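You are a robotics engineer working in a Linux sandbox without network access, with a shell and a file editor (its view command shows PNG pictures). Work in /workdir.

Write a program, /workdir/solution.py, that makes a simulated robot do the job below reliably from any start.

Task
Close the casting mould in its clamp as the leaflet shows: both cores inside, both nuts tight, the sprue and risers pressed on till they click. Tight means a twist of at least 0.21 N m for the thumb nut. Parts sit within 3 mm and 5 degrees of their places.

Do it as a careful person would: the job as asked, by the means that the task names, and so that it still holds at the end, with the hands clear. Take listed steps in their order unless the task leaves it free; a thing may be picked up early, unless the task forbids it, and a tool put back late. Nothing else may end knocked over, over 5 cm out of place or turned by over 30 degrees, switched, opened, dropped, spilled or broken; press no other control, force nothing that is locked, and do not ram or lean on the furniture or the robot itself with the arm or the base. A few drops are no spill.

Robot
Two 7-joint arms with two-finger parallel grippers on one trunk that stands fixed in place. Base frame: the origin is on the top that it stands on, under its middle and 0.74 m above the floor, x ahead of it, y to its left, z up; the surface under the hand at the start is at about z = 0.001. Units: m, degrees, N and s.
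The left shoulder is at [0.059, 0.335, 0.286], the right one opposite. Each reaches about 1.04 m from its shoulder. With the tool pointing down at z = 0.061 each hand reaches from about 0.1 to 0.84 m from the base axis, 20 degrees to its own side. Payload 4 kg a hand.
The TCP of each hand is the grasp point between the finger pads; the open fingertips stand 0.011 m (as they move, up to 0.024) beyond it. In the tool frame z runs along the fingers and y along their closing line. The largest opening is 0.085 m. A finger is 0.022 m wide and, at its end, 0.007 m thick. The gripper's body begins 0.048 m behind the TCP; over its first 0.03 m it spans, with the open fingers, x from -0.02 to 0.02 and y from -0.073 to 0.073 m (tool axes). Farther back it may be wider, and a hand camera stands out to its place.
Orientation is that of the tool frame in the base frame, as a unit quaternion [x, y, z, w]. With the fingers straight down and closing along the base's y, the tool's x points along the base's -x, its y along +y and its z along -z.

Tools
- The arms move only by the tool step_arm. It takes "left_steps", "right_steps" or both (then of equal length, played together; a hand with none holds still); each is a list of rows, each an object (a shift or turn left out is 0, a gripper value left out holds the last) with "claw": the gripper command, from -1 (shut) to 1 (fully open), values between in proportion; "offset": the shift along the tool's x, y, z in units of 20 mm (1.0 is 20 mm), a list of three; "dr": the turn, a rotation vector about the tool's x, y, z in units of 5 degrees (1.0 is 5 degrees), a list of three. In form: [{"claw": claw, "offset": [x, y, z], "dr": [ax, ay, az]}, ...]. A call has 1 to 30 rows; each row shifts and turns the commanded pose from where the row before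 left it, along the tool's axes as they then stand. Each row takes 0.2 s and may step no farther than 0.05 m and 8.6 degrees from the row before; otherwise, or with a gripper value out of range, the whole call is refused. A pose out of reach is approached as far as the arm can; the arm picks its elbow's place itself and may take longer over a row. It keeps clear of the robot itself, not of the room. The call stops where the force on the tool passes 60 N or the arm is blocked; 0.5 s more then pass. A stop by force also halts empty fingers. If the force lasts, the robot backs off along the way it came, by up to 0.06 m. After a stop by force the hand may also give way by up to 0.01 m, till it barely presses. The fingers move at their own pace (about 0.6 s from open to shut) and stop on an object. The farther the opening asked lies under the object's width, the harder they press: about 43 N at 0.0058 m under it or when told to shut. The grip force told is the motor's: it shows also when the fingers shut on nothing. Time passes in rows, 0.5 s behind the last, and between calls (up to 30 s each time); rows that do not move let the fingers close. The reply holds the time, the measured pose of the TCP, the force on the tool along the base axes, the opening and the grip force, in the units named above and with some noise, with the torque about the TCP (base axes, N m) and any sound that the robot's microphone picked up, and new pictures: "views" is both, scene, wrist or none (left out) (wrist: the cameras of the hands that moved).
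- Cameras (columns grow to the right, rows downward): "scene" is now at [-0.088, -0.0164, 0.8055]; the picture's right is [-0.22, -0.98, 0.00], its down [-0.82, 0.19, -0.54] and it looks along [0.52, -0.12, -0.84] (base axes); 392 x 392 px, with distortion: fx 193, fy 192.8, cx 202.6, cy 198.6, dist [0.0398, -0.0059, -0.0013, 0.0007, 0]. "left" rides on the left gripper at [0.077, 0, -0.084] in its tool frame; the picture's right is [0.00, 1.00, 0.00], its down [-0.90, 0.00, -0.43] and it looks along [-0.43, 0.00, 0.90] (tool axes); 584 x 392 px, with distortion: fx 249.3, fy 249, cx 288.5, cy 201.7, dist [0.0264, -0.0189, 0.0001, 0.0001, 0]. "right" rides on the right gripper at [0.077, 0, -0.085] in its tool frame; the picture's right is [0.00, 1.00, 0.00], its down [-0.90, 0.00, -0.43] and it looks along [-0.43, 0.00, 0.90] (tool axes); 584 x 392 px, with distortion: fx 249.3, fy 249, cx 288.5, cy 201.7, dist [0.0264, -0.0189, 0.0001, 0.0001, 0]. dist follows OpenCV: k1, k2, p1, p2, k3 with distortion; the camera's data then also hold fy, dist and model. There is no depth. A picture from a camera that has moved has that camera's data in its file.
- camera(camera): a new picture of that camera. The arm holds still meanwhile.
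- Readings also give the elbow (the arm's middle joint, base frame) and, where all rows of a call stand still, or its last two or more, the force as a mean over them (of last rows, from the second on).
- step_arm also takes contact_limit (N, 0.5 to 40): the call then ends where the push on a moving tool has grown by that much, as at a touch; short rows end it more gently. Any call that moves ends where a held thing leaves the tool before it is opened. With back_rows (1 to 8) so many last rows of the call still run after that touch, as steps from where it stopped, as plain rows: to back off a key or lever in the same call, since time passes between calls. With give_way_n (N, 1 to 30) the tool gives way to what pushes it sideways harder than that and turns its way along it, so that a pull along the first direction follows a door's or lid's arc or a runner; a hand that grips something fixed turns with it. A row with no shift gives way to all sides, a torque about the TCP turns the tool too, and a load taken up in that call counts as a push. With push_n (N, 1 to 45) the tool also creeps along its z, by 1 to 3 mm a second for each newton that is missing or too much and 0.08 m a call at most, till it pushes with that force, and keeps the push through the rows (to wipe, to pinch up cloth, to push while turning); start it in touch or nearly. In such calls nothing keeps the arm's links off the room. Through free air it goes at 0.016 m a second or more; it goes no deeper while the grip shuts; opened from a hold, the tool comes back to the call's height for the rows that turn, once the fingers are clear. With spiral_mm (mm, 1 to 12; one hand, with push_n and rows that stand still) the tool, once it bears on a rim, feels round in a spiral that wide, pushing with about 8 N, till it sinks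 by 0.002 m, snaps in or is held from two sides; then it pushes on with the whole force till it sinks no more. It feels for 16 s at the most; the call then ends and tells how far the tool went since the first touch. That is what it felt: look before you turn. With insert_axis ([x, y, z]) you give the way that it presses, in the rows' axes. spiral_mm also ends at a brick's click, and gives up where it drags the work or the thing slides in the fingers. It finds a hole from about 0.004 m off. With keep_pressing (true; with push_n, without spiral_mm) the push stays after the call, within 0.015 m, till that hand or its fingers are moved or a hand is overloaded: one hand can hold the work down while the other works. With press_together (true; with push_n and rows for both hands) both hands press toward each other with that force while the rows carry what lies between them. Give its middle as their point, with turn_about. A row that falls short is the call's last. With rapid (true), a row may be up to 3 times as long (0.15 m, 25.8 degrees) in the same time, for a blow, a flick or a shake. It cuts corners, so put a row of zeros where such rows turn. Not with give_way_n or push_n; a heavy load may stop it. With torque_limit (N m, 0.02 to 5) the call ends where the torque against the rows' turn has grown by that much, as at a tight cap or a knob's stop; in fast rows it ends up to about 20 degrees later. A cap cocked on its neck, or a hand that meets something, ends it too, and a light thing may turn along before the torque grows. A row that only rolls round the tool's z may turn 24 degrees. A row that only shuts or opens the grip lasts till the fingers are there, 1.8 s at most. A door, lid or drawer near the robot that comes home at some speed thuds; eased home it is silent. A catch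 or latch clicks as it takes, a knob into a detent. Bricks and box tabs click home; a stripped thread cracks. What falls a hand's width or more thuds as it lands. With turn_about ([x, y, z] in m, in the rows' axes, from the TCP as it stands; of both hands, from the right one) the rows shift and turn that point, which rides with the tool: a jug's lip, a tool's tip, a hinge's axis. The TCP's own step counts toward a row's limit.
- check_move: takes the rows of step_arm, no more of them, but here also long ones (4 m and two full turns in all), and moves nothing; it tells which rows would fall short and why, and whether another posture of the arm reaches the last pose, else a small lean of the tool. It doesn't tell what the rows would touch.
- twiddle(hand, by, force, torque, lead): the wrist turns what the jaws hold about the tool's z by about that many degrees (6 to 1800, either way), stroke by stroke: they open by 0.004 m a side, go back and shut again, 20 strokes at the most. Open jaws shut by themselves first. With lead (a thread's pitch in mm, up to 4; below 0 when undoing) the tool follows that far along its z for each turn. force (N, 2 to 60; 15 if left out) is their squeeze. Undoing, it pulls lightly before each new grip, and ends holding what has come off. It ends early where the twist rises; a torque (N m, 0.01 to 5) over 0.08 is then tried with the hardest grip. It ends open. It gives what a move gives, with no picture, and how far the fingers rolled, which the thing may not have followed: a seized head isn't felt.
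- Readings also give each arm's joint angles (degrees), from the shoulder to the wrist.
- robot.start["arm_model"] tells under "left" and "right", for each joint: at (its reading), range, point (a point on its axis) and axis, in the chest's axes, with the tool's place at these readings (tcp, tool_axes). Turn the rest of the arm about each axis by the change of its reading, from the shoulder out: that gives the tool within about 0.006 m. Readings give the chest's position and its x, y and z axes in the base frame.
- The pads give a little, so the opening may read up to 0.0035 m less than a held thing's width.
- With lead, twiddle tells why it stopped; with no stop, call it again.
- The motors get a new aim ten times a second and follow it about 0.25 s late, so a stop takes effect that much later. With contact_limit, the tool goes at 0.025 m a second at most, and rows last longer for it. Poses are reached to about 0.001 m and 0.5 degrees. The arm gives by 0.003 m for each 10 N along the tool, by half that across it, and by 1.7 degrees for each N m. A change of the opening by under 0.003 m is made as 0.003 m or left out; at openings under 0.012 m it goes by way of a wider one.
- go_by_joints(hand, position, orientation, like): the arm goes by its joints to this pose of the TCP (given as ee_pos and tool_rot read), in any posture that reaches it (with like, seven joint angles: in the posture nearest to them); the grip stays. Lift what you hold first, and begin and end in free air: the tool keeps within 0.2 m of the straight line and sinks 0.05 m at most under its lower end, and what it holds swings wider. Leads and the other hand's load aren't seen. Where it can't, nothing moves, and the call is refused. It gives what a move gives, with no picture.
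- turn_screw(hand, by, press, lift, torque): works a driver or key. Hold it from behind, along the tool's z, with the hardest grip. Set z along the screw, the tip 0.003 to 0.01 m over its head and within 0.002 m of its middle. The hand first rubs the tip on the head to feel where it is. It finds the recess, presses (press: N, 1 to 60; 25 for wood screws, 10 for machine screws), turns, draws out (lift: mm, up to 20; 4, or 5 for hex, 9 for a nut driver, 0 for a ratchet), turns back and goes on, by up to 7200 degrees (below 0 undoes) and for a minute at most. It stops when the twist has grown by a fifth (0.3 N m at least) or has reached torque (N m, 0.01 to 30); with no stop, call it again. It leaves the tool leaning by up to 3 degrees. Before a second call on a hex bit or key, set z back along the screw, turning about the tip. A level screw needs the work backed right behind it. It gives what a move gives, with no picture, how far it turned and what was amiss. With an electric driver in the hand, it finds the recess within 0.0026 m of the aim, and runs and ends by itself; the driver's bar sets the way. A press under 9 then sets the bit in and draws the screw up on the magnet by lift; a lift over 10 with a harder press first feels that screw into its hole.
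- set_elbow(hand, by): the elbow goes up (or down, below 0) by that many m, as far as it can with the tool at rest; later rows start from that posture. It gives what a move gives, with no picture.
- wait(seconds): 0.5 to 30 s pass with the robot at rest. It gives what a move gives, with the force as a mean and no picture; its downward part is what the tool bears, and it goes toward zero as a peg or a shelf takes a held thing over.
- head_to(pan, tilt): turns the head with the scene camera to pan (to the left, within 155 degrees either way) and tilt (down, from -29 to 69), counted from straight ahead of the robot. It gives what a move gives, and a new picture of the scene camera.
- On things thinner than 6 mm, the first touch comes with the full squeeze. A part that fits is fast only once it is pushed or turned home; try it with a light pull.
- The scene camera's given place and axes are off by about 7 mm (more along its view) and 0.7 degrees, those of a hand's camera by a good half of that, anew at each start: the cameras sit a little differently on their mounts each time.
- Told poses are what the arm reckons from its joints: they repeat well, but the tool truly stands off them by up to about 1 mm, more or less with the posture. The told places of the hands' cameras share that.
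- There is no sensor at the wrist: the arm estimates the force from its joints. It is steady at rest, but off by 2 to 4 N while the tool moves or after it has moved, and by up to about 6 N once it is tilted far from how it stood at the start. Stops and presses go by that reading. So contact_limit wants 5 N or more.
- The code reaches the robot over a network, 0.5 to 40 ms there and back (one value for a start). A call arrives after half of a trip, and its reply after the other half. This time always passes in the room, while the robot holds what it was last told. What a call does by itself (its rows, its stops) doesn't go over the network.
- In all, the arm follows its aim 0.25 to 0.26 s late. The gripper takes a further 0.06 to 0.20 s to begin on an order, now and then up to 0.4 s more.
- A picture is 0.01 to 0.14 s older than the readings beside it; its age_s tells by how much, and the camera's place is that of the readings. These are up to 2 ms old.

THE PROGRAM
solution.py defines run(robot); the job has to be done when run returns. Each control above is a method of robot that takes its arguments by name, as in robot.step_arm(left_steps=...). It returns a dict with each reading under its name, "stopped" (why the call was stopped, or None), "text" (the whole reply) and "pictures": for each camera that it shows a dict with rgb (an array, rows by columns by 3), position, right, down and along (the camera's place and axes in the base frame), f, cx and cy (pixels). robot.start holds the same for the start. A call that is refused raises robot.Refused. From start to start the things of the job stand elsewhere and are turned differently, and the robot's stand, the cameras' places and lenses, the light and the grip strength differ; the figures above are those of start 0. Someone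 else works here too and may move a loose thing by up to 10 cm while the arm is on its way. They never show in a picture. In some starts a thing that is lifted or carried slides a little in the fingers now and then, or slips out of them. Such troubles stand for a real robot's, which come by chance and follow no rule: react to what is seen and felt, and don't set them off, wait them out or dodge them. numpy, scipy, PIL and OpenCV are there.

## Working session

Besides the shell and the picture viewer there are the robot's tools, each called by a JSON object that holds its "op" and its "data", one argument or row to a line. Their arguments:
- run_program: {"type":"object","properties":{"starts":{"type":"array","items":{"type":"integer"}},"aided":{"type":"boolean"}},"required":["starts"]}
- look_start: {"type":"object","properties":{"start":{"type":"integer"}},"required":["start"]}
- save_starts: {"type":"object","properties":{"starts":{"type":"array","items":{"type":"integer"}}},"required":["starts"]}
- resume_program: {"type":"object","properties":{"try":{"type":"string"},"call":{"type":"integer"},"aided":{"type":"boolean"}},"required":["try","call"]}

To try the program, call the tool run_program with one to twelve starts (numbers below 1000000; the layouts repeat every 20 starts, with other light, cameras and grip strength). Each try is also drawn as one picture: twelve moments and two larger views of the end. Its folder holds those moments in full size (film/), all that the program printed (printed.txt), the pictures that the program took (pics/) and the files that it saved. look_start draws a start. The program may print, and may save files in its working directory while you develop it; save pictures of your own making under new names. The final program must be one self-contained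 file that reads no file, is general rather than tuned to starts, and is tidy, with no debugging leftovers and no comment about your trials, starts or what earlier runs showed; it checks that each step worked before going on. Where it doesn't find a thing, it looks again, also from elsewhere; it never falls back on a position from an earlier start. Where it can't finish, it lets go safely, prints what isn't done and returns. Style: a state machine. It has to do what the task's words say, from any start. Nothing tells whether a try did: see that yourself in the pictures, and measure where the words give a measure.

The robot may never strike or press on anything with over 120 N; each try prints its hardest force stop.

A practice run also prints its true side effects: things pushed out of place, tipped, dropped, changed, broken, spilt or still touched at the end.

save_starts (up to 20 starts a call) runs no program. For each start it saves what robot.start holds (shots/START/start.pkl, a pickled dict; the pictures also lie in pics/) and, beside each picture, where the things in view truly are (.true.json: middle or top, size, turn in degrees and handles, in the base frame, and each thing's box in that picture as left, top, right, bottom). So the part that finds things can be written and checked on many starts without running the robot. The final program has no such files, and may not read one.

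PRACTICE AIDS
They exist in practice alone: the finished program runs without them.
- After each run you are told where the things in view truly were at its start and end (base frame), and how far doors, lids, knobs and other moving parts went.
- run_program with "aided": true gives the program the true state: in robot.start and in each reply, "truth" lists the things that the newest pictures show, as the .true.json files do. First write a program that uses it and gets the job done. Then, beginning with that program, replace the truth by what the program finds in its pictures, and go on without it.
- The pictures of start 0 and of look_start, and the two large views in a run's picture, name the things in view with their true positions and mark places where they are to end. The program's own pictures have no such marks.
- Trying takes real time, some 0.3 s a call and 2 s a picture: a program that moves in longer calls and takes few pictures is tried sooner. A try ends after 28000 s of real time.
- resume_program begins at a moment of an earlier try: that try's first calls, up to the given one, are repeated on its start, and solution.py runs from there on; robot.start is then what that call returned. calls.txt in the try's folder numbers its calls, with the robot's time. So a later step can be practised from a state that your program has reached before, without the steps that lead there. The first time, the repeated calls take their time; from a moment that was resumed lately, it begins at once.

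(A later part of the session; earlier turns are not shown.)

```bash
cd /workdir; cat dev/s35*.py dev/s40*.py
```

```text
# ---------------------------------------------------------------- finding things

# Ranges of log(red / green) and log(blue / green), and the least log(brightness) of a lit face.
COLOURS = {
    "green": [((-0.45, -0.14), (-0.33, -0.05), 3.0)],
    "white": [((-0.08, 0.24), (-0.30, 0.12), 5.05)],
    "blue": [((-0.60, -0.06), (0.06, 0.55), 4.8)],
    "pink": [((0.25, 1.30), (-0.08, 0.35), 4.0)],
    "red": [((0.50, 2.50), (-0.60, 0.00), 3.5)],
    "tan": [((0.12, 0.50), (-0.90, -0.25), 4.3)],
    "yellow": [((0.05, 0.70), (-3.00, -0.55), 3.5)],
    "brass": [((0.05, 0.70), (-3.00, -0.50), 3.5), ((-0.05, 0.15), (-1.00, -0.12), 5.25)],
}


def tint(colours, name, lit=False):
    """How well each colour goes by the name, from 0 to 1; unless lit, it may lie in shade."""
    red, green, blue = np.moveaxis(np.log(colours + 8), -1, 0)
    best = 0
    for reds, blues, brightness in COLOURS[name]:
        dark = (brightness - (0 if lit else 1.1) - (red + green + blue) / 3) / 0.3
        off = [np.maximum(low - ratio, ratio - high) / 0.08
               for ratio, (low, high) in ((red - green, reds), (blue - green, blues))]
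        best = np.maximum(best, (1 - np.maximum(dark, np.maximum(*off))).clip(0, 1))
    return best


@dataclass(eq=False)
class Thing:
    """A part at a pose, and how well the pictures bear that out, from 0 to 1."""
    part: Part
    pose: np.ndarray
    score: float = 0.0     # strict: tells the part from other things
    support: float = 0.0   # lenient about shade: tells whether a known part is still there

    @property
    def middle(self):
        return apply(self.pose, [0, 0, self.part.height / 2])

    @property
    def upright(self):
        return lean(self.pose) < 45

    @property
    def lying(self):
        return 45 <= lean(self.pose) < 135

    @property
    def corners(self):
        return apply(self.pose, np.vstack(self.part.shape.hulls))


def bodies(things, but=None):
    return [(thing.part.shape, thing.pose) for thing in things if thing is not but]


def resting(part, pose):
    """The pose moved so that the part rests on z = 0 with its middle over the origin."""
    thing = Thing(part, pose)
    return shifted(pose, -np.r_[thing.middle[:2], thing.corners[:, 2].min()])


def rests(part):
    """The part's ways to rest, each as its poses all the way round."""
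    for pitch in part.pitches:
        lying = pitch % 180 != 0
        step = np.degrees(5 * MM / np.linalg.norm(np.ptp(part.shape.skin, axis=0)))
        yaws = np.arange(0, 360 if lying else part.period or 1, step)
        yield np.array([frame(yaw=yaw) @ resting(part, frame(pitch=pitch)) for yaw in yaws])


def outline_match(view, part, poses, reach, count=None, covers=None):
    """For each pose, how much of the outline has the part's colour within and another without."""
    samples = part.shape.samples[(part.shape.samples[:, 6:9] != part.shape.samples[:, 9:12]).any(1)]
    if count:
        samples = samples[::len(samples) // count + 1]
    local = inv(view.camera) @ poses
    turn, shift = local[:, :3, :3], local[:, :3, 3]
    eyes = -np.einsum("nji,nj->ni", turn, shift)
    front_a, front_b = (eyes @ samples[:, k:k + 3].T > (samples[:, k:k + 3] * samples[:, :3]).sum(1) for k in (6, 9))
    which, index = np.nonzero(front_a != front_b)
    points, tangents, outward = samples[index, :3], samples[index, 3:6], samples[index, 6:9] + samples[index, 9:12]
    across = unit(np.cross(tangents, points - eyes[which]))
    across *= reach * np.sign((across * outward).sum(1, keepdims=True))
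    inner, outer = (view.pixels(np.einsum("nij,nj->ni", turn[which], points + side * across) + shift[which])
                    for side in (-1, 1))
    within, without = view.colours(inner), view.colours(outer)
    contrast = np.linalg.norm(np.log((within + 8) / (without + 8)), axis=1) / 0.3
    good = tint(within, part.colour) * contrast.clip(0, 1) * (1 - 0.4 * tint(without, part.colour, lit=True))
    shown = view.inside(outer, 0)
    if covers is not None:
        shown &= view.shows(apply(poses[0], points + across), [*covers, (part.shape, poses[0])])
    counted = np.maximum(np.bincount(which, shown, len(poses)), 0.5 * np.bincount(which, minlength=len(poses)))
    return np.bincount(which, good * shown, len(poses)) / counted.clip(1)


def judge(views, thing, support, covers):
    """Score a fitted thing by its edges and colour; little of it in sight counts as nothing."""
    shape, strict, lenient = thing.part.shape, [], []
    points = apply(thing.pose, shape.skin[::len(shape.skin) // 300 + 1])
    points = thing.middle + 0.85 * (points - thing.middle)
    for view in views:
        shown = view.shows(points, covers)
        colours = view.colours(view.project(points[shown]))
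        share = tint(colours, thing.part.colour).mean() if shown.mean() > 0.3 else 0.0
        strict.append(min(1, share / 0.9) * outline_match(view, thing.part, thing.pose[None], 2 * MM, covers=covers)[0])
        lenient.append(min(1, share / 0.3))
    return replace(thing, score=float(support * min(strict)), support=float(support * min(lenient)))


def refine(views, thing, spread, covers=(), reaches=(3, 2, 1.5)):
    """Fit the thing; spread is how far it may be off: sideways, in height (mm), in tilt, in yaw."""
    pivot = frame(thing.middle)
    rest = inv(pivot) @ thing.pose
    side, height, tilt, yaw = spread
    x, support = fit(lambda x: [(view, thing.part.shape, pivot @ nudge(x) @ rest, view.camera) for view in views],
                     [side * MM, side * MM, height * MM, tilt, tilt, yaw], reaches, covers)
    return judge(views, Thing(thing.part, pivot @ nudge(x) @ rest), support, covers)


def grid(x0, x1, y0, y1, step):
    """Points on the table."""
    x, y = np.meshgrid(np.arange(x0, x1, step), np.arange(y0, y1, step), indexing="ij")
    return np.c_[x.ravel(), y.ravel(), np.full(x.size, TABLE)]


def search(view, part, places, covers=()):
    """The likeliest sightings of the part resting at any of the places."""
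    found = []
    for poses in rests(part):
        ring = np.c_[circle(0.7 * part.width, sides=6), np.full(6, 2 * Thing(part, poses[0]).middle[2])]
        ring[:, 2] -= part.width / 4 * (lean(poses[0]) % 180 > 1)
        near = places[tint(view.colours(view.project(places[:, None] + ring)), part.colour, lit=True).mean(1) > 0.4]
        tried = np.repeat(poses[None], len(near), 0)
        tried[:, :, :3, 3] += near[:, None]
        tried = tried.reshape(-1, 4, 4)
        for count, keep in ((20, 15000), (100, 2000)):
            if len(tried) > keep:
                batches = np.array_split(tried, len(tried) // 5000 + 1)
                scores = np.concatenate([outline_match(view, part, some, 3 * MM, count) for some in batches])
                tried = tried[np.argsort(-scores)[:keep]]
        scores = outline_match(view, part, tried, 2.2 * MM) if len(tried) else np.zeros(1)
        for _ in range(5):
            if scores.max() < 0.3:
                break
            best = Thing(part, tried[scores.argmax()])
            found.append(refine([view], best, (2, 0.7, 0.3, 5), covers, (4, 2, 1.5)))
            middles = tried[:, :3, 3] + tried[:, :3, 2] * part.height / 2
            scores[np.linalg.norm(middles - best.middle, axis=1) < 0.8 * part.width] = 0
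    return found


def distinct(things):
    """The things, best first, without those that take up a better one's room."""
    kept = []
    for thing in sorted(things, key=lambda thing: -thing.score):
        if all(np.linalg.norm((thing.middle - other.middle)[:2]) > (thing.part.girth + other.part.girth) / 2
               for other in kept):
            kept.append(thing)
    return kept


def fit_held(view, part, held, spread, covers, reaches=(3, 2, 1.5)):
    """Fit a held part's pose in the tool frame; spread is in mm and degrees along the tool's axes."""
    def pose(x):
        return slid(held, part, x)

    spread = np.array(spread) * [MM, MM, MM, 1, 1, 1]
    return pose(fit(lambda x: [(view, part.shape, view.tool @ pose(x), view.camera)], spread, reaches, covers)[0])


def slid(held, part, x):
    """A held pose after a shift and a turn between the pads."""
    pads = frame([0, 0, fingertip(part.width) - 6 * MM])
    return pads @ nudge(x) @ inv(pads) @ held


def follow_slide(view, part, held, down, covers):
    """The pose of a held part that may have slid the way down (in the tool frame) or swung."""
    def merit(pose):
        """Mainly the edges that run across the picture tell of a slide."""
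        seen = Sighting(view, part.shape, view.tool @ pose, view.camera, covers, 2)
        met = np.minimum(2 * seen.weights, 1) * (np.abs(seen.misses(part.shape, view.tool @ pose, view.camera)) < 1.2)
        across = seen.normals[:, 1] ** 2 + 0.1
        return met @ across / max(across.sum(), 5)

    slides = np.array([np.r_[down * far * MM, 0, turn, 0] for far in range(-3, 19) for turn in range(-24, 25, 3)])
    starts = np.array([slid(held, part, x) for x in slides])
    tolls = 4 * np.linalg.norm(slides[:, :3], axis=1) + 0.012 * np.abs(slides[:, 4]) + 0.04 * slides.any(1)
    outlines = 0.4 * outline_match(view, part, view.tool @ starts, 1.5 * MM) - tolls
    tried = np.flatnonzero((slides[:, 4] == 0) | (outlines > np.sort(outlines)[-25]))
    best = max(tried, key=lambda index: outlines[index] + merit(starts[index]))
    if not slides[best].any():
        return fit_held(view, part, held, [0.05, 0.05, 0.5, 0.05, 0.1, 0.05], covers)
    return fit_held(view, part, starts[best], [0.15, 0.1, 0.8, 0.1, 0.3 if slides[best, 4] == 0 else 1.5, 0.1], covers)


def find_mat(view, centre):
    """The edges (near, far, right, left) of the green mat round the centre, in the centre's frame."""
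    step = 4 * MM
    points = grid(-0.3, 0.3, -0.4, 0.4, step)
    green = tint(view.colours(view.project(apply(centre, points * [1, 1, 0]))), "green") > 0.6
    patch = cv2.morphologyEx(green.reshape(len(np.unique(points[:, 0])), -1).astype(np.uint8),
                             cv2.MORPH_OPEN, np.ones((3, 3), np.uint8))
    labels = cv2.connectedComponents(patch)[1].ravel()
    around = labels[(np.linalg.norm(points[:, :2], axis=1) < 0.11) & (labels > 0)]
    if not len(around):
        return None
    inside = points[labels == np.bincount(around).argmax()]
    return np.percentile(inside[:, :2], [0.5, 99.5], axis=0).T.ravel() + np.array([-1, 1, -1, 1]) * step / 2


def fit_mount(views, clamp):
    """From views all round the clamp: the camera's pose on the tool, and the clamp's pose."""
    mount = np.eye(4)

    def moved(x):
        return clamp @ nudge([x[6], x[7], 0, 0, 0, x[8]])

    for shape, reaches in ((PLATE, (12, 8, 5, 3)), (CLAMP.shape, (3, 2, 1.5))):
        x, support = fit(lambda x: [(view, shape, moved(x), view.camera @ mount @ nudge(x)) for view in views],
                         [4 * MM] * 3 + [0.4] * 3 + [5 * MM, 5 * MM, 3], reaches)
        mount, clamp = mount @ nudge(x), moved(x)
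    return views[0].mount @ mount, clamp, support


def sits(view, thing, covers):
    """Whether the view shows the thing at its pose, well within what the job allows."""
    seen = refine([view], thing, (1.5, 1.5, 1.0, 2), covers, (4, 2, 1.5))
    off = np.linalg.norm(seen.middle - thing.middle)
    return seen.support > 0.45 and off < 2.3 * MM and lean(seen.pose) < 3.5


# ---------------------------------------------------------------- room to move

class Terrain:
    """How high things stand on the table, in cells of a millimetre."""

    ORIGIN, SIZE = np.array([-0.1, -0.7]), np.array([850, 1400])

    def __init__(self, shapes):
        self.maps = {0: np.full(self.SIZE, TABLE, np.float32)}
        hulls = [apply(pose, hull) for shape, pose in shapes for hull in shape.hulls]
        for hull in sorted(hulls, key=lambda points: points[:, 2].max()):
            corners = np.round((hull[:, :2] - self.ORIGIN) / MM)[:, ::-1].astype(np.int32)
            cv2.fillConvexPoly(self.maps[0], cv2.convexHull(corners), float(hull[:, 2].max()))

    def cells(self, points):
        return tuple(np.round((points[:, :2] - self.ORIGIN) / MM).astype(int).clip(0, self.SIZE - 1).T)

    def heights(self, points, margin=0):
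        """The height of all that lies within margin mm beside each point."""
        if margin not in self.maps:
            disc = cv2.getStructuringElement(cv2.MORPH_ELLIPSE, (2 * margin + 1,) * 2)
            self.maps[margin] = cv2.dilate(self.maps[0], disc)
        return self.maps[margin][self.cells(points)]

    def headroom(self, points, margin):
        return float((points[:, 2] - self.heights(points, margin)).min())

    def space(self, points):
        """How far each point is from anything that stands on the table."""
        bare = (self.maps[0] < TABLE + MM).astype(np.uint8)
        return cv2.distanceTransform(bare, cv2.DIST_L2, 5)[self.cells(points)] * MM

    def tightness(self, tool, opening):
        """A cost for the lack of room round the hand; infinite if it would touch."""
        hand, points = apply(tool, HAND.skin), apply(tool, fingers(opening).skin)
        if self.headroom(hand, 4) < 4 * MM or self.headroom(points, 1) < 0.4 * MM:
            return np.inf
        return 60 * (self.headroom(hand, 8) < 8 * MM) + next(
            cost for margin, cost in ((8, 0), (4, 15), (2, 50), (1, 150)) if self.headroom(points, margin) >= 0.4 * MM)


def block(x0, x1, y0, y1, height):
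    """A box on the table, in m."""
    outline = rectangle(x1 - x0, y1 - y0, (x0 + x1) / 2, (y0 + y1) / 2) / MM
    return Shape(1000).solid(outline, 0, height / MM, edges="")
```

```bash
cd /workdir; cat dev/s50*.py dev/s60*.py
```

```text
# ---------------------------------------------------------------- arms

class Trouble(Exception):
    """A step did not go as planned."""


def tool_pose(position, yaw, tilt=0.0):
    """The tool pointing down, its camera toward the robot at yaw 0; tilt raises the camera's side."""
    return frame(position, yaw, tilt) @ DOWN


def tool_yaw(pose):
    return heading(pose, 1) - 90


class Arm:
    """One arm with its gripper and camera."""

    WRIST = np.array([0, 0, -0.31])

    def __init__(self, robot, readings, name):
        self.robot, self.readings, self.name = robot, readings, name
        self.side = 1 if name == "left" else -1
        self.shoulder = np.array(readings["chest position"]) + readings["arm_model"][name]["point"][1]
        self.rest = self.above(self.shoulder + [0.25, 0.22 * self.side, 0.08])
        self.mount = None          # the camera's pose in the tool frame
        self.offset = np.zeros(3)  # makes this arm's readings agree with the other's
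        self.clicked = False       # whether a click was heard since this was last cleared

    def read(self, what):
        return self.readings[f"{self.name}_{what}"]

    @property
    def pose(self):
        out = np.eye(4)
        out[:3, :3] = Rotation.from_quat(self.read("tool_rot")).as_matrix()
        out[:3, 3] = self.read("ee_pos") + self.offset
        return out

    def call(self, method, **arguments):
        reply = getattr(self.robot, method)(**arguments)
        self.readings.update(reply)
        self.clicked |= any(sound in str(reply.get("heard")) for sound in ("snap", "click"))
        return reply

    def look(self):
        picture = self.call("camera", camera=self.name)["pictures"][self.name]
        view = View(picture, self.pose, self.read("opening"), self.mount)
        self.mount = view.mount
        return view

    def polar(self, pose):
        """The wrist's level distance and bearing from the shoulder, and the twist.

        The twist is the tool's yaw counted from where its camera faces the shoulder,
        which the last joint cannot pass.
        """
        x, y, _ = apply(pose, self.WRIST) - self.shoulder
        bearing = np.degrees(np.arctan2(y, x))
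        return np.array([np.hypot(x, y), bearing, (tool_yaw(pose) - bearing) % 360])

    def above(self, position, twist=180):
        """The tool pointing down at a position with the given twist."""
        return tool_pose(position, self.polar(tool_pose(position, 0))[1] + twist)

    def strain(self, pose):
        """How awkward a pose is for this arm; infinite if it is not to be tried."""
        radius, bearing, twist = self.polar(pose)
        span = np.linalg.norm(apply(pose, self.WRIST) - self.shoulder)
        freedom = 150 - 2 * (180 - lean(pose))
        if radius < 0.26 or span > 0.71 or abs(twist - 180) > freedom or abs(bearing) > 90:
            return np.inf
        crossing = max(0, -self.side * bearing - 55)
        return 20 * ((twist - 180) / freedom) ** 2 + 30 * ((radius - 0.46) / 0.22) ** 4 + 1.5 * crossing

    def detour(self, start, goal):
        """A cost for how far the wrist has to turn."""
        return abs(self.polar(goal)[2] - self.polar(start)[2]) / 12

    def line(self, start, goal, step=0.035):
        """Poses from start to goal: the wrist swings round the shoulder and turns the way it can."""
        first, last = self.polar(start), self.polar(goal)
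        a, b = frame(yaw=-first[1:].sum()) @ start, frame(yaw=-last[1:].sum()) @ goal
        tilt, change = turn_between(a, b), last - first
        length = np.linalg.norm(goal[:3, 3] - start[:3, 3]) * 1.15
        count = int(max(length / step, (abs(change[1:].sum()) + np.linalg.norm(tilt)) / 8, abs(change[1]) / 4)) + 1
        poses = []
        for share in np.arange(1, count + 1) / count:
            radius, bearing, twist = first + share * change
            pose = frame(yaw=bearing + twist) @ a @ nudge(np.r_[0, 0, 0, tilt * share])
            pose[:3, 3] = self.shoulder + apply(frame(yaw=bearing), [radius, 0, 0]) - pose[:3, :3] @ self.WRIST
            pose[2, 3] = start[2, 3] + share * (goal[2, 3] - start[2, 3])
            poses.append(pose)
        return poses

    def rows(self, poses):
        """The rows that lead from the first pose through the others."""
        return [{"offset": (apply(inv(a), b[:3, 3]) / 0.02).tolist(), "dr": (turn_between(a, b) / 5).tolist()}
                for a, b in zip(poses, poses[1:])]

    def path(self, goals, step=0.035):
        """Poses from the present one through the goals, pausing at each so that no corner is cut."""
        poses = [self.pose]
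        for goal in goals:
            if np.abs(goal - poses[-1]).max() > 1e-4:
                poses += self.line(poses[-1], goal, step) + [goal]
        return poses

    def can_move(self, goals):
        poses = self.path(goals)
        coarse = poses[:-1:max(3, len(poses) // 28 + 1)] + poses[-1:]
        reply = self.robot.check_move(**{f"{self.name}_steps": self.rows(coarse)})
        return "fall short" not in reply["text"]

    def play(self, rows, **options):
        for first in range(0, len(rows), 30):
            reply = self.call("step_arm", **{f"{self.name}_steps": rows[first:first + 30]}, **options)
            if reply["stopped"]:
                break
        return reply

    def move(self, goals, step=0.035):
        reply = self.play(self.rows(self.path(goals, step)) or [{}])
        short = np.linalg.norm(self.pose[:3, 3] - goals[-1][:3, 3])
        if reply["stopped"] or short > 0.006 or np.linalg.norm(turn_between(self.pose, goals[-1])) > 3:
            raise Trouble(f"the {self.name} arm fell short of its goal ({reply['stopped']})")

    def lift(self, height, step=0.015, **options):
        """Go straight up, or down if the height is below zero."""
        count = int(abs(height) / step) + 1
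        row = {"offset": (self.pose[2, :3] * height / count / 0.02).tolist()}
        return self.play([row] * count + [{}], **options)

    def settle(self, goal, point=(0, 0, 0), tolerance=0.25 * MM, tries=4):
        """Bring a point of the tool to its goal; tiny steps only take effect as part of a hop."""
        for _ in range(tries):
            pose = self.pose
            error, turn = apply(goal, point) - apply(pose, point), turn_between(pose, goal)
            if np.linalg.norm(error[:2]) < tolerance and abs(error[2]) < 0.8 * MM and np.linalg.norm(turn) < 0.45:
                return
            aim = goal
            if np.linalg.norm(error) < 1.2 * MM and np.linalg.norm(turn) < 0.7:
                aim = pose @ nudge(0.7 * np.r_[apply(inv(pose), goal[:3, 3]), turn])
            hop = UP * 3 * MM
            poses = [pose, shifted(pose, hop), *self.line(shifted(pose, hop), shifted(aim, hop), 0.01)]
            self.play(self.rows(poses + [shifted(aim, hop / 2), aim]))

    def grip(self, opening):
        """Drive the jaws to an opening; 0 shuts them with the full squeeze."""
        self.play([{"claw": float(np.clip(opening / 0.0425 - 1, -1, 1))}])

    def go_home(self):
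        """Go to the resting place in the posture that all other moves begin from."""
        if self.pose[2, 3] < self.rest[2, 3] - 0.02:
            self.lift(self.rest[2, 3] - self.pose[2, 3], 0.035)
        self.call("go_by_joints", hand=self.name, position=self.rest[:3, 3].tolist(),
                  orientation=Rotation.from_matrix(self.rest[:3, :3]).as_quat().tolist(),
                  like=[41, 5, 0, 100, 0, 75, 0])


# ---------------------------------------------------------------- planning

@dataclass
class Move:
    """One way to take a thing and put it somewhere."""
    grasp: np.ndarray       # the tool in the part's frame
    width: float            # of the part between the jaws
    cost: float = 0
    opening: float = 0      # of the jaws before they close
    arm: Arm = None
    goal: np.ndarray = None
    into_seat: bool = False


def asides(part):
    """How far a grasp may lie off the part's middle, each with its cost."""
    near, far = (16 * MM, 28 * MM) if part.period == 180 else (3 * MM, 6 * MM)
    return [(0, 0), (near, 20), (-near, 20), (far, 50), (-far, 50)]


def axial_grasps(part):
    """Grasps along an upright part's axis; they cost more when off centre or shallow."""
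    top = UP * (part.tips + fingertip(part.width))
    return [Move(tool_pose(top + UP * higher, turn) @ frame([aside, 0, 0]), part.width, cost + 13 * higher / MM)
            for turn in np.arange(0, 360, part.period or 15) for aside, cost in asides(part)
            for higher in (0, 3.5 * MM)]


def any_grasps(thing):
    """Grasps from above or aslant, across the thing or end to end, however it rests."""
    part, skin, grasps = thing.part, apply(thing.pose, thing.part.shape.skin), []
    waist, low, high = apply(thing.pose, UP * 0.63 * part.height), skin[:, 2].min(), skin[:, 2].max()
    turns = np.arange(0, 360, 90 if thing.lying or part.period >= 90 else 30)
    for turn, tilt, roll in product(turns, (0, 20, -20, 35, -35), (0, 15, -15)):
        if roll and (part.period or not thing.lying or turn % 180):
            continue
        sunk = np.sin(np.radians(np.abs([tilt, roll]))) @ [11 * MM, part.width / 2 + 8 * MM]
        for higher, (aside, cost) in product((0, 10 * MM), asides(part)):
            height = max(low + 1.8 * MM + sunk, high - 20 * MM) + higher
            tool = frame([*waist[:2], height], tool_yaw(thing.pose) + turn, tilt, roll) @ DOWN @ frame([aside, 0, 0])
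            x, y, z = apply(inv(tool), skin).T
            within, deep = (np.abs(x) < 11 * MM) & (z < 2 * MM), z < -4 * MM
            if (within & deep).any() and np.ptp(y[within & deep]) > 0.8 * part.width and np.ptp(y[within]) < 0.081:
                width = np.ptp(y[within])
                tool = tool @ frame([0, y[within].min() + width / 2, -fingertip(width)])
                cost += 2 * abs(tilt) + 4 * abs(roll) + 4 * higher / MM + 25 * (width > part.width + 2 * MM)
                grasps.append(Move(inv(thing.pose) @ tool, width, cost))
    return grasps


def leaning_grasp(thing, tilt):
    """A grasp, leaning toward the end that is to come up, for turning the thing by a right angle."""
    yaw = tool_yaw(thing.pose)
    ahead = frame(yaw=yaw)[:3, 0]
    reach = thing.corners @ ahead
    tips = thing.middle + ahead * (reach.min() + max(0.55 * np.ptp(reach), 11 * MM) - thing.middle @ ahead)
    tips[2] = thing.corners[:, 2].min() + 2.2 * MM + 11 * MM * np.sin(np.radians(tilt))
    tool = tool_pose(tips, yaw, tilt) @ frame([0, 0, -fingertip(thing.part.width)])
    return Move(inv(thing.pose) @ tool, thing.part.width, 2 * abs(tilt - 45))


def cheapest(moves, surcharge, count):
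    """So many of the moves, once a surcharge that is slow to work out has been added to their costs."""
    kept = []
    for move in sorted(moves, key=lambda move: move.cost):
        if move.cost == np.inf or len(kept) == count and move.cost > kept[-1].cost:
            break
        move.cost += surcharge(move)
        if move.cost < np.inf:
            kept = sorted(kept + [move], key=lambda move: move.cost)[:count]
    return kept


class Bench:
    """What is known of the table: the mat, the parts that are built up and the loose ones."""

    def __init__(self, arms, clamp, edges):
        self.arms = arms
        self.centre = Bench.square(clamp)
        self.near, self.far, self.right, self.left = edges
        self.built = [Thing(CLAMP, clamp)]
        self.loose = []
        self.update()

    @staticmethod
    def square(clamp):
        """A frame at the clamp whose x points away from the robot."""
        return frame(clamp[:3, 3], wrap(heading(clamp), 90))

    def update(self, but=None):
        """Map the room that the hands have, leaving out the thing that is to be taken."""
        leaflet = [block(self.far + 0.005 * k, self.far + 0.2, -1, 1, 0.01 * (k + 1)) for k in range(27)]
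        other_kits = [block(self.near, self.far, self.left + 0.02, 1, 0.08),
                      block(self.near, self.far, -1, self.right - 0.02, 0.08)]
        column = Shape(1000).solid(circle(110), 0, 300, edges="")
        shapes = bodies(self.built + self.loose, but) + [(shape, self.centre) for shape in leaflet]
        shapes += [(column, frame(foot * [1, 1, 0])) for foot in (0 * UP, *(arm.shoulder for arm in self.arms))]
        self.known = Terrain(shapes)
        self.wary = Terrain(shapes + [(shape, self.centre) for shape in other_kits])

    def beyond_mat(self, points):
        """How far the points go over the mat's sides, toward the other kits."""
        y = apply(inv(self.centre), np.atleast_2d(points))[:, 1]
        return max(0.0, y.max() - self.left, self.right - y.min())

    def places(self, points):
        """The points raised onto whatever is built up there."""
        return np.c_[points[:, :2], Terrain(bodies(self.built)).heights(points)]

    def area(self, margin, step):
        """Points on the mat and so far round it, but not on the leaflet."""
        points = grid(self.near - margin, min(self.far, self.far + margin), self.right - margin, self.left + margin, step)
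        return apply(self.centre, points * [1, 1, 0])

    def route(self, arm, start, goal, opening, load=None):
        """The lowest clear way from start to goal: up, across and down."""
        points = np.vstack([fingers(opening).skin, HAND.skin] + ([] if load is None else [load]))
        level = 0.0
        for pose in [start, *arm.line(start, goal, 0.012)]:
            lack = 0.012 - self.wary.headroom(apply(pose, points), 10)
            level = max(level, pose[2, 3] + lack if lack > 0 else 0)
        return [shifted(pose, UP * max(0, level - pose[2, 3])) for pose in (start, goal)] + [goal]

    def tightness(self, tool, opening):
        if lean(tool) < 160:
            return self.wary.tightness(tool, opening)
        tips = apply(tool, np.vstack(fingers(opening).hulls[::2]))
        return self.known.tightness(tool, opening) + self.beyond_mat(tips) / MM

    def free_poses(self, thing, rest):
        """The thing resting that way on the roomiest spots of the mat, each with a cost for the way there."""
        spots = self.area(-0.03, 0.025)
        room = self.known.space(spots)
        spots = spots[room > min(0.03 + np.ptp(thing.part.shape.skin, axis=0).max() / 2, room.max() - 5 * MM)]
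        turns = [frame(yaw=yaw) @ resting(thing.part, rest) for yaw in range(0, 360, 30)]
        return [(shifted(turn, spot), 100 * np.linalg.norm(spot - thing.middle)) for spot in spots for turn in turns]

    def handy_poses(self, thing, active):
        """Free poses in which the thing, resting as it does, is easy to take up for its next move."""
        rest = frame(pitch=min(thing.part.pitches, key=lambda pitch: abs(pitch - lean(thing.pose))))
        poses = self.free_poses(thing, rest)
        if thing.upright:
            return poses
        grasp = leaning_grasp(Thing(thing.part, poses[0][0]), 45).grasp
        rated = [(pose, cost + min(3 * arm.strain(pose @ grasp) + 30 * (arm is not active) for arm in self.arms))
                 for pose, cost in poses]
        rated = [(pose, cost + self.wary.tightness(pose @ grasp, thing.part.width + 24 * MM))
                 for pose, cost in rated if cost < np.inf]
        return [(pose, cost) for pose, cost in rated if cost < np.inf]

    def best_moves(self, arm, thing, grasps, goals):
        """The few cheapest moves with room for the hand among the grasps and goals."""
        def at_thing(move):
            tight, move.opening = min((self.tightness(thing.pose @ move.grasp, opening) + extra, opening)
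                                      for opening, extra in ((min(move.width + 14 * MM, WIDE), 0),
                                                             (min(move.width + 7 * MM, WIDE), 30)))
            return tight

        def at_goal(move):
            return self.tightness(move.goal @ move.grasp, min(move.width + 9 * MM, WIDE))

        def effort(start, goal):
            return arm.strain(goal) + arm.detour(start, goal)

        picks = [replace(pick, arm=arm, cost=pick.cost + effort(arm.pose, thing.pose @ pick.grasp)) for pick in grasps]
        picks = cheapest(picks, at_thing, 4000 // max(len(goals), 1) + 1)
        moves = [replace(pick, goal=goal, cost=pick.cost + cost + effort(thing.pose @ pick.grasp, goal @ pick.grasp))
                 for pick in picks for goal, cost in goals]
        return cheapest(moves, at_goal, 5)

    def direct_moves(self, arm, thing, seat):
        """Moves that bring an upright thing into its seat, or turn another one by a right angle."""
        part = thing.part
        if thing.upright:
            if lean(thing.pose) > 15 or thing.pose[2, 3] > TABLE + 5 * MM:
                return []
            moves = self.best_moves(arm, thing, axial_grasps(part), [(seat @ turn, 0) for turn in part.symmetries])
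            return [replace(move, into_seat=True) for move in moves]
        goals, moves = self.free_poses(thing, frame(pitch=0 if thing.lying else part.pitches[1])), []
        for turn in [np.eye(4)] if thing.lying else part.symmetries:
            same = Thing(part, thing.pose @ turn)
            found = self.best_moves(arm, same, [leaning_grasp(same, tilt) for tilt in (45, 35, 55)], goals)
            moves += [replace(move, grasp=turn @ move.grasp, goal=move.goal @ inv(turn)) for move in found]
        return moves

    def plan(self, thing, seat, active):
        """Moves for the thing, best first; where no direct one is easy, also moves to a handier place."""
        def ranked(moves):
            return sorted(moves, key=lambda move: move.cost + 30 * (move.arm is not active))

        self.update(but=thing)
        moves = ranked(move for arm in self.arms for move in self.direct_moves(arm, thing, seat))
        if not moves or moves[0].cost > 100:
            for arm in self.arms:
                found = self.best_moves(arm, thing, any_grasps(thing), self.handy_poses(thing, arm))
                moves += [replace(move, cost=move.cost + 100) for move in found]
        return ranked(moves)

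    def feasible(self, thing, move):
        """Whether the arm can go through the whole move from where it is."""
        arm, pick, load = move.arm, thing.pose @ move.grasp, apply(inv(move.grasp), thing.part.shape.skin)
        return arm.can_move(self.route(arm, arm.pose, pick, move.opening)
                            + self.route(arm, pick, move.goal @ move.grasp, move.width, load))
```

```bash
cd /workdir; cat dev/s70*.py
```

```text
# ---------------------------------------------------------------- the job

@dataclass
class Step:
    """A step of the leaflet. Lengths are in mm."""
    part: Part
    base: int          # the earlier step whose part carries it; 0 is the clamp
    seat: tuple        # its foot in that part's frame
    entry: float       # how far over the seat it first meets something
    proud: float = 0   # how far over the seat it stops until it is screwed or pressed home
    clicks: bool = False


STEPS = [
    None,
    Step(LOWER, 0, (0, 0, 10), 6),
    Step(CORE, 1, (12, 0, 12), 6),
    Step(CORE, 1, (-12, 0, 12), 6),
    Step(UPPER, 1, (0, 0, 19.5), 12),
    Step(BAR, 0, (0, 0, 58), 23.3),
    Step(NUT, 0, (58, 0, 68), 13.3, 8),
    Step(NUT, 0, (-58, 0, 68), 13.3, 8),
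    Step(SPRUE, 5, (0, 0, 10), 8, 1, True),
    Step(RISER, 5, (27, 0, 10), 7, 1, True),
    Step(RISER, 5, (-27, 0, 10), 7, 1, True),
]
PITCH = 1.25 * MM
TIGHT = 0.4      # N m at which the tightening stops, well over the 0.21 that is asked
MAX_TROUBLES = 10


class Job:
    """The state machine. Each state is a method that returns the next state.

    prepare -> find_clamp -> survey -> examine -> approach -> grasp -> carry
    carry -> set_down -> examine      (a part that first has to be moved or stood up)
    carry -> align -> insert or press -> release -> check -> next_step
    next_step -> survey, run_down -> tighten, or finish
    Any trouble leads to recover, and too much of it at one step to give_up.
    """

    def __init__(self, robot):
        self.robot = robot
        readings = dict(robot.start)
        self.arms = [Arm(robot, readings, name) for name in ("left", "right")]
        self.bench = None
        self.target = None      # the loose thing being worked on
        self.move = None        # what is to be done with it
        self.views = []         # close views of it
        self.held = None        # its pose in the tool frame while it is held
        self.doubted = []       # places where a close look did not find what the survey saw
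        self.nuts_tight = False
        self.troubles = 0

    def run(self):
        state = self.prepare
        while state:
            try:
                state = state()
            except (Trouble, self.robot.Refused) as trouble:
                self.troubles += 1
                print(f"{state.__name__}: {trouble}")
                if state == self.give_up:
                    break
                state = self.recover if self.troubles < MAX_TROUBLES else self.give_up
        self.report()

    # ------------------------------------------------------------ helpers

    @property
    def step(self):
        return STEPS[len(self.bench.built)]

    def seat_on(self, base):
        return base @ frame(np.array(self.step.seat) * MM)

    @property
    def seat(self):
        return self.seat_on(self.bench.built[self.step.base].pose)

    def travel(self, goal):
        load = None if self.held is None else apply(self.held, self.target.part.shape.skin)
        self.arm.move(self.bench.route(self.arm, self.arm.pose, goal, self.arm.read("opening"), load))

    def use(self, arm):
        """Work with this arm from now on; the other one waits out of its way."""
        if arm is not self.arm:
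            self.travel(self.arm.rest)
            self.arm = arm

    def look_from(self, pose_for):
        """Take a picture from the pose, with the arm at work unless the other is much better placed."""
        arm = min(self.arms, key=lambda arm: arm.strain(pose_for(arm)) + (40 if arm is not self.arm else 0))
        if arm.strain(pose_for(arm)) == np.inf:
            return None
        self.use(arm)
        self.travel(pose_for(arm))
        return arm.look()

    def gripping(self):
        """Whether the jaws are pressing on something as wide as the part."""
        missing = self.target.part.width - self.arm.read("opening")
        return -3.5 * MM < missing < 4.5 * MM and self.arm.read("finger_force") > 5

    def watch_held(self):
        """Look where the part sits in the fingers now."""
        if not self.gripping():
            raise Trouble(f"the {self.target.part.name} is not between the fingers")
        view, part = self.arm.look(), self.target.part
        if part.soft:
            part = replace(part, shape=part.shape.narrowed(self.arm.read("opening") / part.width))
        self.held = find_held(view, part, self.held, bodies(self.bench.built))[0]
        return view

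    def height_over_seat(self):
        return (self.arm.pose @ self.held)[2, 3] - self.seat[2, 3]

    def let_go(self):
        self.arm.grip(self.target.part.width + 9 * MM)
        self.held = None

    # ------------------------------------------------------------ states: getting one's bearings

    def prepare(self):
        for arm in self.arms:
            arm.grip(0.085)
            arm.go_home()
        return self.find_clamp

    def find_clamp(self):
        for arm, x, y in zip(self.arms * 3, (0.33, 0.33, 0.3, 0.3, 0.4, 0.4), (0, 0, 0.15, -0.15, 0.1, -0.1)):
            self.arm = arm
            arm.move([tool_pose([x, y, 0.33], 180)])
            found = distinct(search(arm.look(), CLAMP, grid(x - 0.18, x + 0.18, y - 0.3, y + 0.3, 4 * MM)))
            for clamp in found[:2]:
                if clamp.score > 0.3 and self.calibrate(clamp.pose):
                    return self.next_step
            arm.move([arm.rest])
        raise Trouble("the clamp is nowhere to be seen")

    def calibrate(self, clamp):
        """Measure the mat, then each hand's camera on the bare clamp. Tells whether it is the clamp."""
        clamp = frame([*clamp[:2, 3], TABLE], heading(clamp))
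        self.arm.move([tool_pose(clamp[:3, 3] + [-0.02, 0, 0.32], 180)])
        edges = find_mat(self.arm.look(), Bench.square(clamp))
        if edges is None:
            return False
        self.bench = Bench(self.arms, clamp, edges)
        for arm in sorted(self.arms, key=lambda arm: arm is not self.arm):
            self.use(arm)
            views = []
            for twist, height in ((50, 0.15), (135, 0.12), (225, 0.15), (310, 0.12))[::-arm.side]:
                self.travel(arm.above(clamp[:3, 3] + UP * height, twist) @ frame([-0.02, 0, 0]))
                views.append(arm.look())
            arm.mount, clamp, support = fit_mount(views, clamp)
            if support < 0.5:
                self.bench = None
                return False
        self.bench = Bench(self.arms, clamp, edges)
        return True

    def next_step(self):
        built = self.bench.built
        if not self.nuts_tight and sum(thing.part is NUT for thing in built) == 2:
            return self.run_down
        return self.survey if len(built) < len(STEPS) else self.finish

    def survey(self):
        """Find the loose parts, looking from further places until the next one shows."""
        bench, wanted = self.bench, self.step.part
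        needed = [step.part for step in STEPS[len(bench.built):]]
        vantages = [(-0.02, 0, 0.32, 180), (-0.04, 0.16, 0.22, 180), (-0.04, -0.16, 0.22, 180),
                    (0.03, 0.16, 0.22, 90), (0.03, -0.16, 0.22, 270), (-0.1, 0, 0.22, 180),
                    (0, 0.3, 0.25, 180), (0, -0.3, 0.25, 180)]
        self.arm.grip(0.085)
        found = []
        for number, (x, y, z, yaw) in enumerate(vantages):
            view = self.look_from(lambda arm: tool_pose(apply(bench.centre, [x, y, z]), yaw))
            if view is None:
                continue
            self.arm.grip(0.085)
            places = bench.places(bench.area(0.16 if number else 0.05, 3 * MM))
            for part in dict.fromkeys(needed):
                for thing in search(view, part, places, bodies(bench.built)):
                    doubts = sum(np.linalg.norm(thing.middle - place) < 0.02 for place in self.doubted)
                    thing.score -= 4 * bench.beyond_mat(thing.middle) + 0.2 * doubts
                    found.append(thing)
            found = distinct(found)
            bench.loose = [thing for thing in found if thing.score > 0.25]
            bench.update()
            choices = [thing for thing in found if thing.part is wanted]
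            if choices and choices[0].score > 0.5 - 0.08 * number:
                self.target = choices[0]
                return self.examine
        raise Trouble(f"no {wanted.name} is to be seen")

    def examine(self):
        """Make sure of the thing from close by, and plan what to do with it."""
        bench, seen = self.bench, self.target
        move = bench.plan(seen, self.seat, self.arm)
        turn = 70 * sum(np.linalg.norm(seen.middle - place) < 0.02 for place in self.doubted)
        arm = move.arm if move else min(self.arms, key=lambda arm: arm.strain(arm.above(seen.middle)))
        twist = arm.polar(seen.pose @ move.grasp)[2] if move else 180
        pose = arm.above(seen.middle + UP * 0.07, 40 + (twist + turn - 40) % 280) @ frame([-0.045, 0, 0])
        if arm.strain(pose) == np.inf:
            pose = arm.above(seen.middle + UP * 0.1)
        bench.update()
        self.use(arm)
        arm.grip(seen.part.width + 0.03)
        self.travel(bench.route(arm, pose, pose, arm.read("opening"))[0])
        view = arm.look()
        places = bench.places(grid(-0.03, 0.03, -0.03, 0.03, 2 * MM) + seen.middle)
        rivals = (NUT, SPRUE) if seen.part in (NUT, SPRUE) else (seen.part,)
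        found = distinct([thing for part in rivals for thing in search(view, part, places, bodies(bench.built))])
        found = [thing for thing in found if thing.part is seen.part and thing.score > 0.5]
        if not found:
            self.doubted.append(seen.middle)
            raise Trouble(f"no {seen.part.name} where the survey saw one")
        self.target, self.views = min(found, key=lambda thing: np.linalg.norm(thing.middle - seen.middle)), [view]
        bench.loose = [self.target] + [thing for thing in bench.loose
                                       if thing is not seen and len(distinct([thing, self.target])) == 2]
        self.move = bench.plan(self.target, self.seat, arm)
        if self.move is None:
            self.doubted.append(seen.middle)
            raise Trouble(f"no way to take the {seen.part.name}")
        return self.approach

    # ------------------------------------------------------------ states: taking and carrying

    def approach(self):
        """Bring the open fingers over the thing and look whether it is still there."""
        bench, move, thing = self.bench, self.move, self.target
        bench.update()
        self.use(move.arm)
        self.arm.grip(move.opening)
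        tool = thing.pose @ move.grasp
        rise = thing.corners[:, 2].max() + 0.01 - apply(tool, fingers(move.opening).skin)[:, 2].min()
        self.travel(shifted(tool, UP * rise))
        view, covers = self.arm.look(), bodies(bench.built + bench.loose, thing)
        there = refine([view], thing, (2, 0.5, 0.05, 3), covers, (5, 3, 1.5))
        if there.score < 0.35:
            raise Trouble(f"the {thing.part.name} is no longer where it was")
        both = refine(self.views + [view], there, (1, 1, 0.05, 2), covers)
        thing.pose = (both if both.score > 0.75 * there.score else there).pose
        self.arm.settle(shifted(thing.pose @ move.grasp, UP * rise), tolerance=0.7 * MM, tries=2)
        return self.grasp

    def grasp(self):
        arm, thing, grasp = self.arm, self.target, self.move.grasp
        depth = (thing.pose @ grasp)[2, 3]
        arm.lift(depth - arm.pose[2, 3], 5 * MM, contact_limit=9)
        if arm.pose[2, 3] > depth + 2 * MM:
            raise Trouble(f"the fingers met something on the way down to the {thing.part.name}")
        arm.grip(0)
        if not self.gripping():
            raise Trouble(f"the fingers missed the {thing.part.name}")
        off = apply(inv(arm.pose), thing.middle) - apply(inv(thing.pose @ grasp), thing.middle)
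        self.held = shifted(inv(grasp), off * [1, 0, 1])
        self.bench.loose.remove(thing)
        self.bench.update()
        return self.carry

    def carry(self):
        self.arm.lift(0.015)
        self.watch_held()
        clearance = 0.008 + (self.step.entry * MM if self.move.into_seat else 0.004)
        self.travel(shifted(self.move.goal @ inv(self.held), UP * clearance))
        return self.align if self.move.into_seat else self.set_down

    def set_down(self):
        """Put the thing on the table at the goal of its move."""
        self.watch_held()
        arm, thing = self.arm, Thing(self.target.part, self.move.goal)
        tool = thing.pose @ inv(self.held)
        arm.settle(shifted(tool, UP * 0.012), tolerance=1.5 * MM, tries=2)
        sunk = max(0, TABLE + 0.5 * MM - apply(tool, fingers(thing.part.width).skin)[:, 2].min())
        arm.lift(tool[2, 3] + sunk - arm.pose[2, 3], 3 * MM, contact_limit=8)
        self.let_go()
        self.target = thing
        self.bench.loose.append(thing)
        return self.examine

    # ------------------------------------------------------------ states: fitting a part

    def align(self):
        """Line the part up over its seat, going by a picture that shows them both."""
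        built, step = self.bench.built, self.step
        turn = inv(self.seat) @ self.move.goal
        for _ in range(4):
            before = self.held
            view = self.watch_held()
            base = built[step.base]
            covers = bodies(built, base) + [(step.part.shape, view.tool @ self.held)]
            base = refine([view], base, (0.6, 0.1, 0.02, 0.5), covers)
            tool = shifted(self.seat_on(base.pose) @ turn @ inv(self.held), UP * (step.entry + 2.5) * MM)
            slid = np.abs(apply(self.held, step.part.shape.hulls[0]) - apply(before, step.part.shape.hulls[0])).max()
            if slid > 2 * MM:
                self.arm.move([shifted(tool, UP * 6 * MM)], 0.01)
                continue
            self.arm.settle(tool, self.held[:3, 3])
            return self.insert
        raise Trouble(f"the {step.part.name} keeps shifting in the fingers")

    def insert(self):
        """Lower the part into its seat, feeling for it if it lands on the rim."""
        arm, proud = self.arm, self.step.proud * MM
        arm.clicked = False
        arm.lift(proud - 1.5 * MM - self.height_over_seat(), 2 * MM, contact_limit=6)
        if self.height_over_seat() > proud + 1.3 * MM:
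            arm.play([{}] * 3, push_n=10, spiral_mm=3)
        if self.height_over_seat() > proud + 1.5 * MM or not self.gripping():
            raise Trouble(f"the {self.step.part.name} did not go into its seat")
        return self.release

    def release(self):
        self.let_go()
        top = self.seat[2, 3] + self.step.part.height + self.step.proud * MM
        self.arm.lift(top + 0.012 - self.arm.pose[2, 3] + fingertip(self.step.part.width), 0.01)
        return self.press if self.step.clicks and not self.arm.clicked else self.check

    def press(self):
        """Press on the part's top with the fingertips, ever harder, until it clicks."""
        arm, part = self.arm, self.step.part
        opening = 14 * MM if part is SPRUE else 0
        aside = 0.1 * (self.seat - self.bench.built[self.step.base].pose)[:3, 3] * [1, 1, 0]
        top = arm.pose
        top[:3, 3] = self.seat[:3, 3] + aside + UP * (part.height + fingertip(opening))
        arm.grip(opening)
        arm.settle(shifted(top, UP * 8 * MM), tolerance=0.6 * MM, tries=2)
        arm.lift(-10 * MM, 2 * MM, contact_limit=6)
        if arm.pose[2, 3] < top[2, 3] + 4 * MM:
            for force in (15, 25, 35, 45):
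                if not arm.clicked:
                    arm.play([{}] * 3, push_n=force)
            if not arm.clicked:
                arm.lift(-2.5 * MM, 0.5 * MM)
        arm.lift(0.02, 0.01)
        arm.grip(part.width + 9 * MM)
        if not arm.clicked:
            raise Trouble(f"the {part.name} did not click")
        return self.check

    def check(self):
        """See that the part sits where it should, from a second side if need be."""
        built, step = self.bench.built, self.step
        placed = Thing(step.part, shifted(self.move.goal, UP * step.proud * MM))
        for twist in (None, 110, 250):
            if twist:
                self.travel(self.arm.above(placed.middle + UP * 0.1, twist))
            if sits(self.arm.look(), placed, bodies(built)):
                built.append(Thing(step.part, shifted(self.seat, UP * step.proud * MM)))
                self.bench.update()
                self.troubles, self.doubted = 0, []
                return self.next_step
        raise Trouble(f"the {step.part.name} does not sit right")

    # ------------------------------------------------------------ states: the nuts

    def over_nut(self, nut, twist):
        return self.arm.above(nut.pose[:3, 3] + UP * (NUT.tips + MM + fingertip(NUT.width)), twist)

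    def reach_nut(self, nut):
        """Put the open fingers round the nut, wound back for a stroke, and measure where it is."""
        self.arm.grip(NUT.width + 9 * MM)
        self.bench.update(but=nut)
        self.travel(shifted(self.over_nut(nut, 315), UP * 0.02))
        self.measure_nut(nut)
        self.arm.settle(shifted(self.over_nut(nut, 315), UP * 0.015), tolerance=0.5 * MM, tries=2)
        self.arm.lift(-0.015, 5 * MM, contact_limit=9)

    def measure_nut(self, nut):
        view, covers = self.arm.look(), bodies(self.bench.built, nut)
        tries = [refine([view], Thing(NUT, nut.pose @ frame(yaw=yaw)), (0.3, 3, 0.05, 10), covers, (5, 3, 2, 1.5))
                 for yaw in (0, 10, 20)]
        best = max(tries, key=lambda thing: thing.score)
        if best.score < 0.25:
            raise Trouble("a nut is not where it should be")
        nut.pose[2, 3] = best.pose[2, 3]

    def turn_nut(self, nut, angle, squeeze, speed):
        """One stroke from where the fingers are. Tells how far it went and whether the twist stopped it."""
        arm = self.arm
        arm.grip(NUT.width - squeeze)
        if not NUT.width - 3 * MM < arm.read("opening") < NUT.width + 2.5 * MM:
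            raise Trouble("the fingers missed the nut")
        twist, count = arm.polar(arm.pose)[2], int(angle / speed) + 1
        row = {"dr": [0, 0, angle / count / 5], "offset": [0, 0, PITCH * angle / count / 360 / 0.02]}
        stopped = arm.play([row] * count, torque_limit=TIGHT)["stopped"]
        turned = twist - arm.polar(arm.pose)[2]
        arm.grip(NUT.width + 9 * MM)
        nut.pose[2, 3] -= PITCH * turned / 360
        return turned, bool(stopped)

    def wind_back(self, nut):
        back = 315 - self.arm.polar(self.arm.pose)[2]
        count = int(abs(back) / 23) + 1
        self.arm.play([{"dr": [0, 0, -back / count / 5]}] * count)
        self.arm.settle(self.over_nut(nut, 315), tolerance=0.6 * MM, tries=2)

    def run_down(self):
        """Spin both nuts down to just over the bar, so that neither levers it up."""
        nuts = [thing for thing in self.bench.built if thing.part is NUT]
        level = self.bench.built[0].pose[2, 3] + (STEPS[6].seat[2] + 0.9) * MM
        self.use(min(self.arms, key=lambda arm: max(arm.strain(arm.above(nut.middle)) for nut in nuts)
                     + (10 if arm is not self.arm else 0)))
        for nut in nuts[::-1]:
            self.reach_nut(nut)
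            for _ in range(5):
                start = nut.pose[2, 3]
                if start < level + 0.15 * MM:
                    break
                for _ in range(4):
                    angle = min(270, 30 * round((nut.pose[2, 3] - level) / PITCH * 12))
                    if angle <= 0:
                        break
                    self.turn_nut(nut, angle, 3 * MM, 23)
                    self.wind_back(nut)
                reckoned = nut.pose[2, 3]
                self.measure_nut(nut)
                if start - nut.pose[2, 3] < 0.5 * (start - reckoned) - 0.4 * MM:
                    raise Trouble("a nut does not go down its thread")
            self.arm.lift(0.025)
        return self.tighten

    def tighten(self):
        """Turn the nuts by turns until each twice in a row stands the twist without giving."""
        nuts = [thing for thing in self.bench.built if thing.part is NUT]
        firm = 0
        for turn in range(24):
            nut = nuts[turn % 2]
            self.reach_nut(nut)
            turned, stopped = self.turn_nut(nut, 120 if turn else 60, NUT.width, 10)
            if stopped:
                again, stopped = self.turn_nut(nut, 60, NUT.width, 5)
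                stopped = stopped and again < 30
            self.arm.lift(0.025)
            firm = firm + 1 if stopped else 0
            if firm >= 2 and turned < 45:
                self.nuts_tight = True
                self.bench.update()
                return self.next_step
        raise Trouble("the nuts do not come tight")

    # ------------------------------------------------------------ states: trouble and the end

    def recover(self):
        """Get clear, try again with what is still held or put it back, and take a fresh look."""
        arm = self.arm
        if self.bench is None:
            return self.prepare
        if self.held is not None and self.gripping():
            arm.lift(max(0.01, (self.step.entry + 8) * MM - self.height_over_seat()) if self.move.into_seat else 0.01)
            if self.move.into_seat and self.troubles % 3:
                return self.carry
            self.move = replace(self.move, goal=self.target.pose, into_seat=False)
            return self.carry
        self.held = None
        arm.grip(min(0.085, arm.read("opening") + 8 * MM))
        arm.lift(0.04)
        self.bench.update()
        return self.next_step

    def finish(self):
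        self.travel(self.arm.rest)
        return None

    def give_up(self):
        """Put down what is held and take the hand away."""
        if self.held is not None:
            self.travel(shifted(self.target.pose @ inv(self.held), UP * 0.015))
            self.arm.lift(-0.015, 3 * MM, contact_limit=8)
            self.held = None
        self.arm.grip(self.arm.read("opening") + 9 * MM)
        self.arm.lift(0.04)
        self.arm.go_home()
        return None

    def report(self):
        done = len(self.bench.built) if self.bench else 1
        missing = [f"{step.part.name} not fitted" for step in STEPS[done:]] + ["nuts not tight"] * (not self.nuts_tight)
        print("Not done: " + "; ".join(missing) if missing else "The mould is closed.")


def run(robot):
    Job(robot).run()
```

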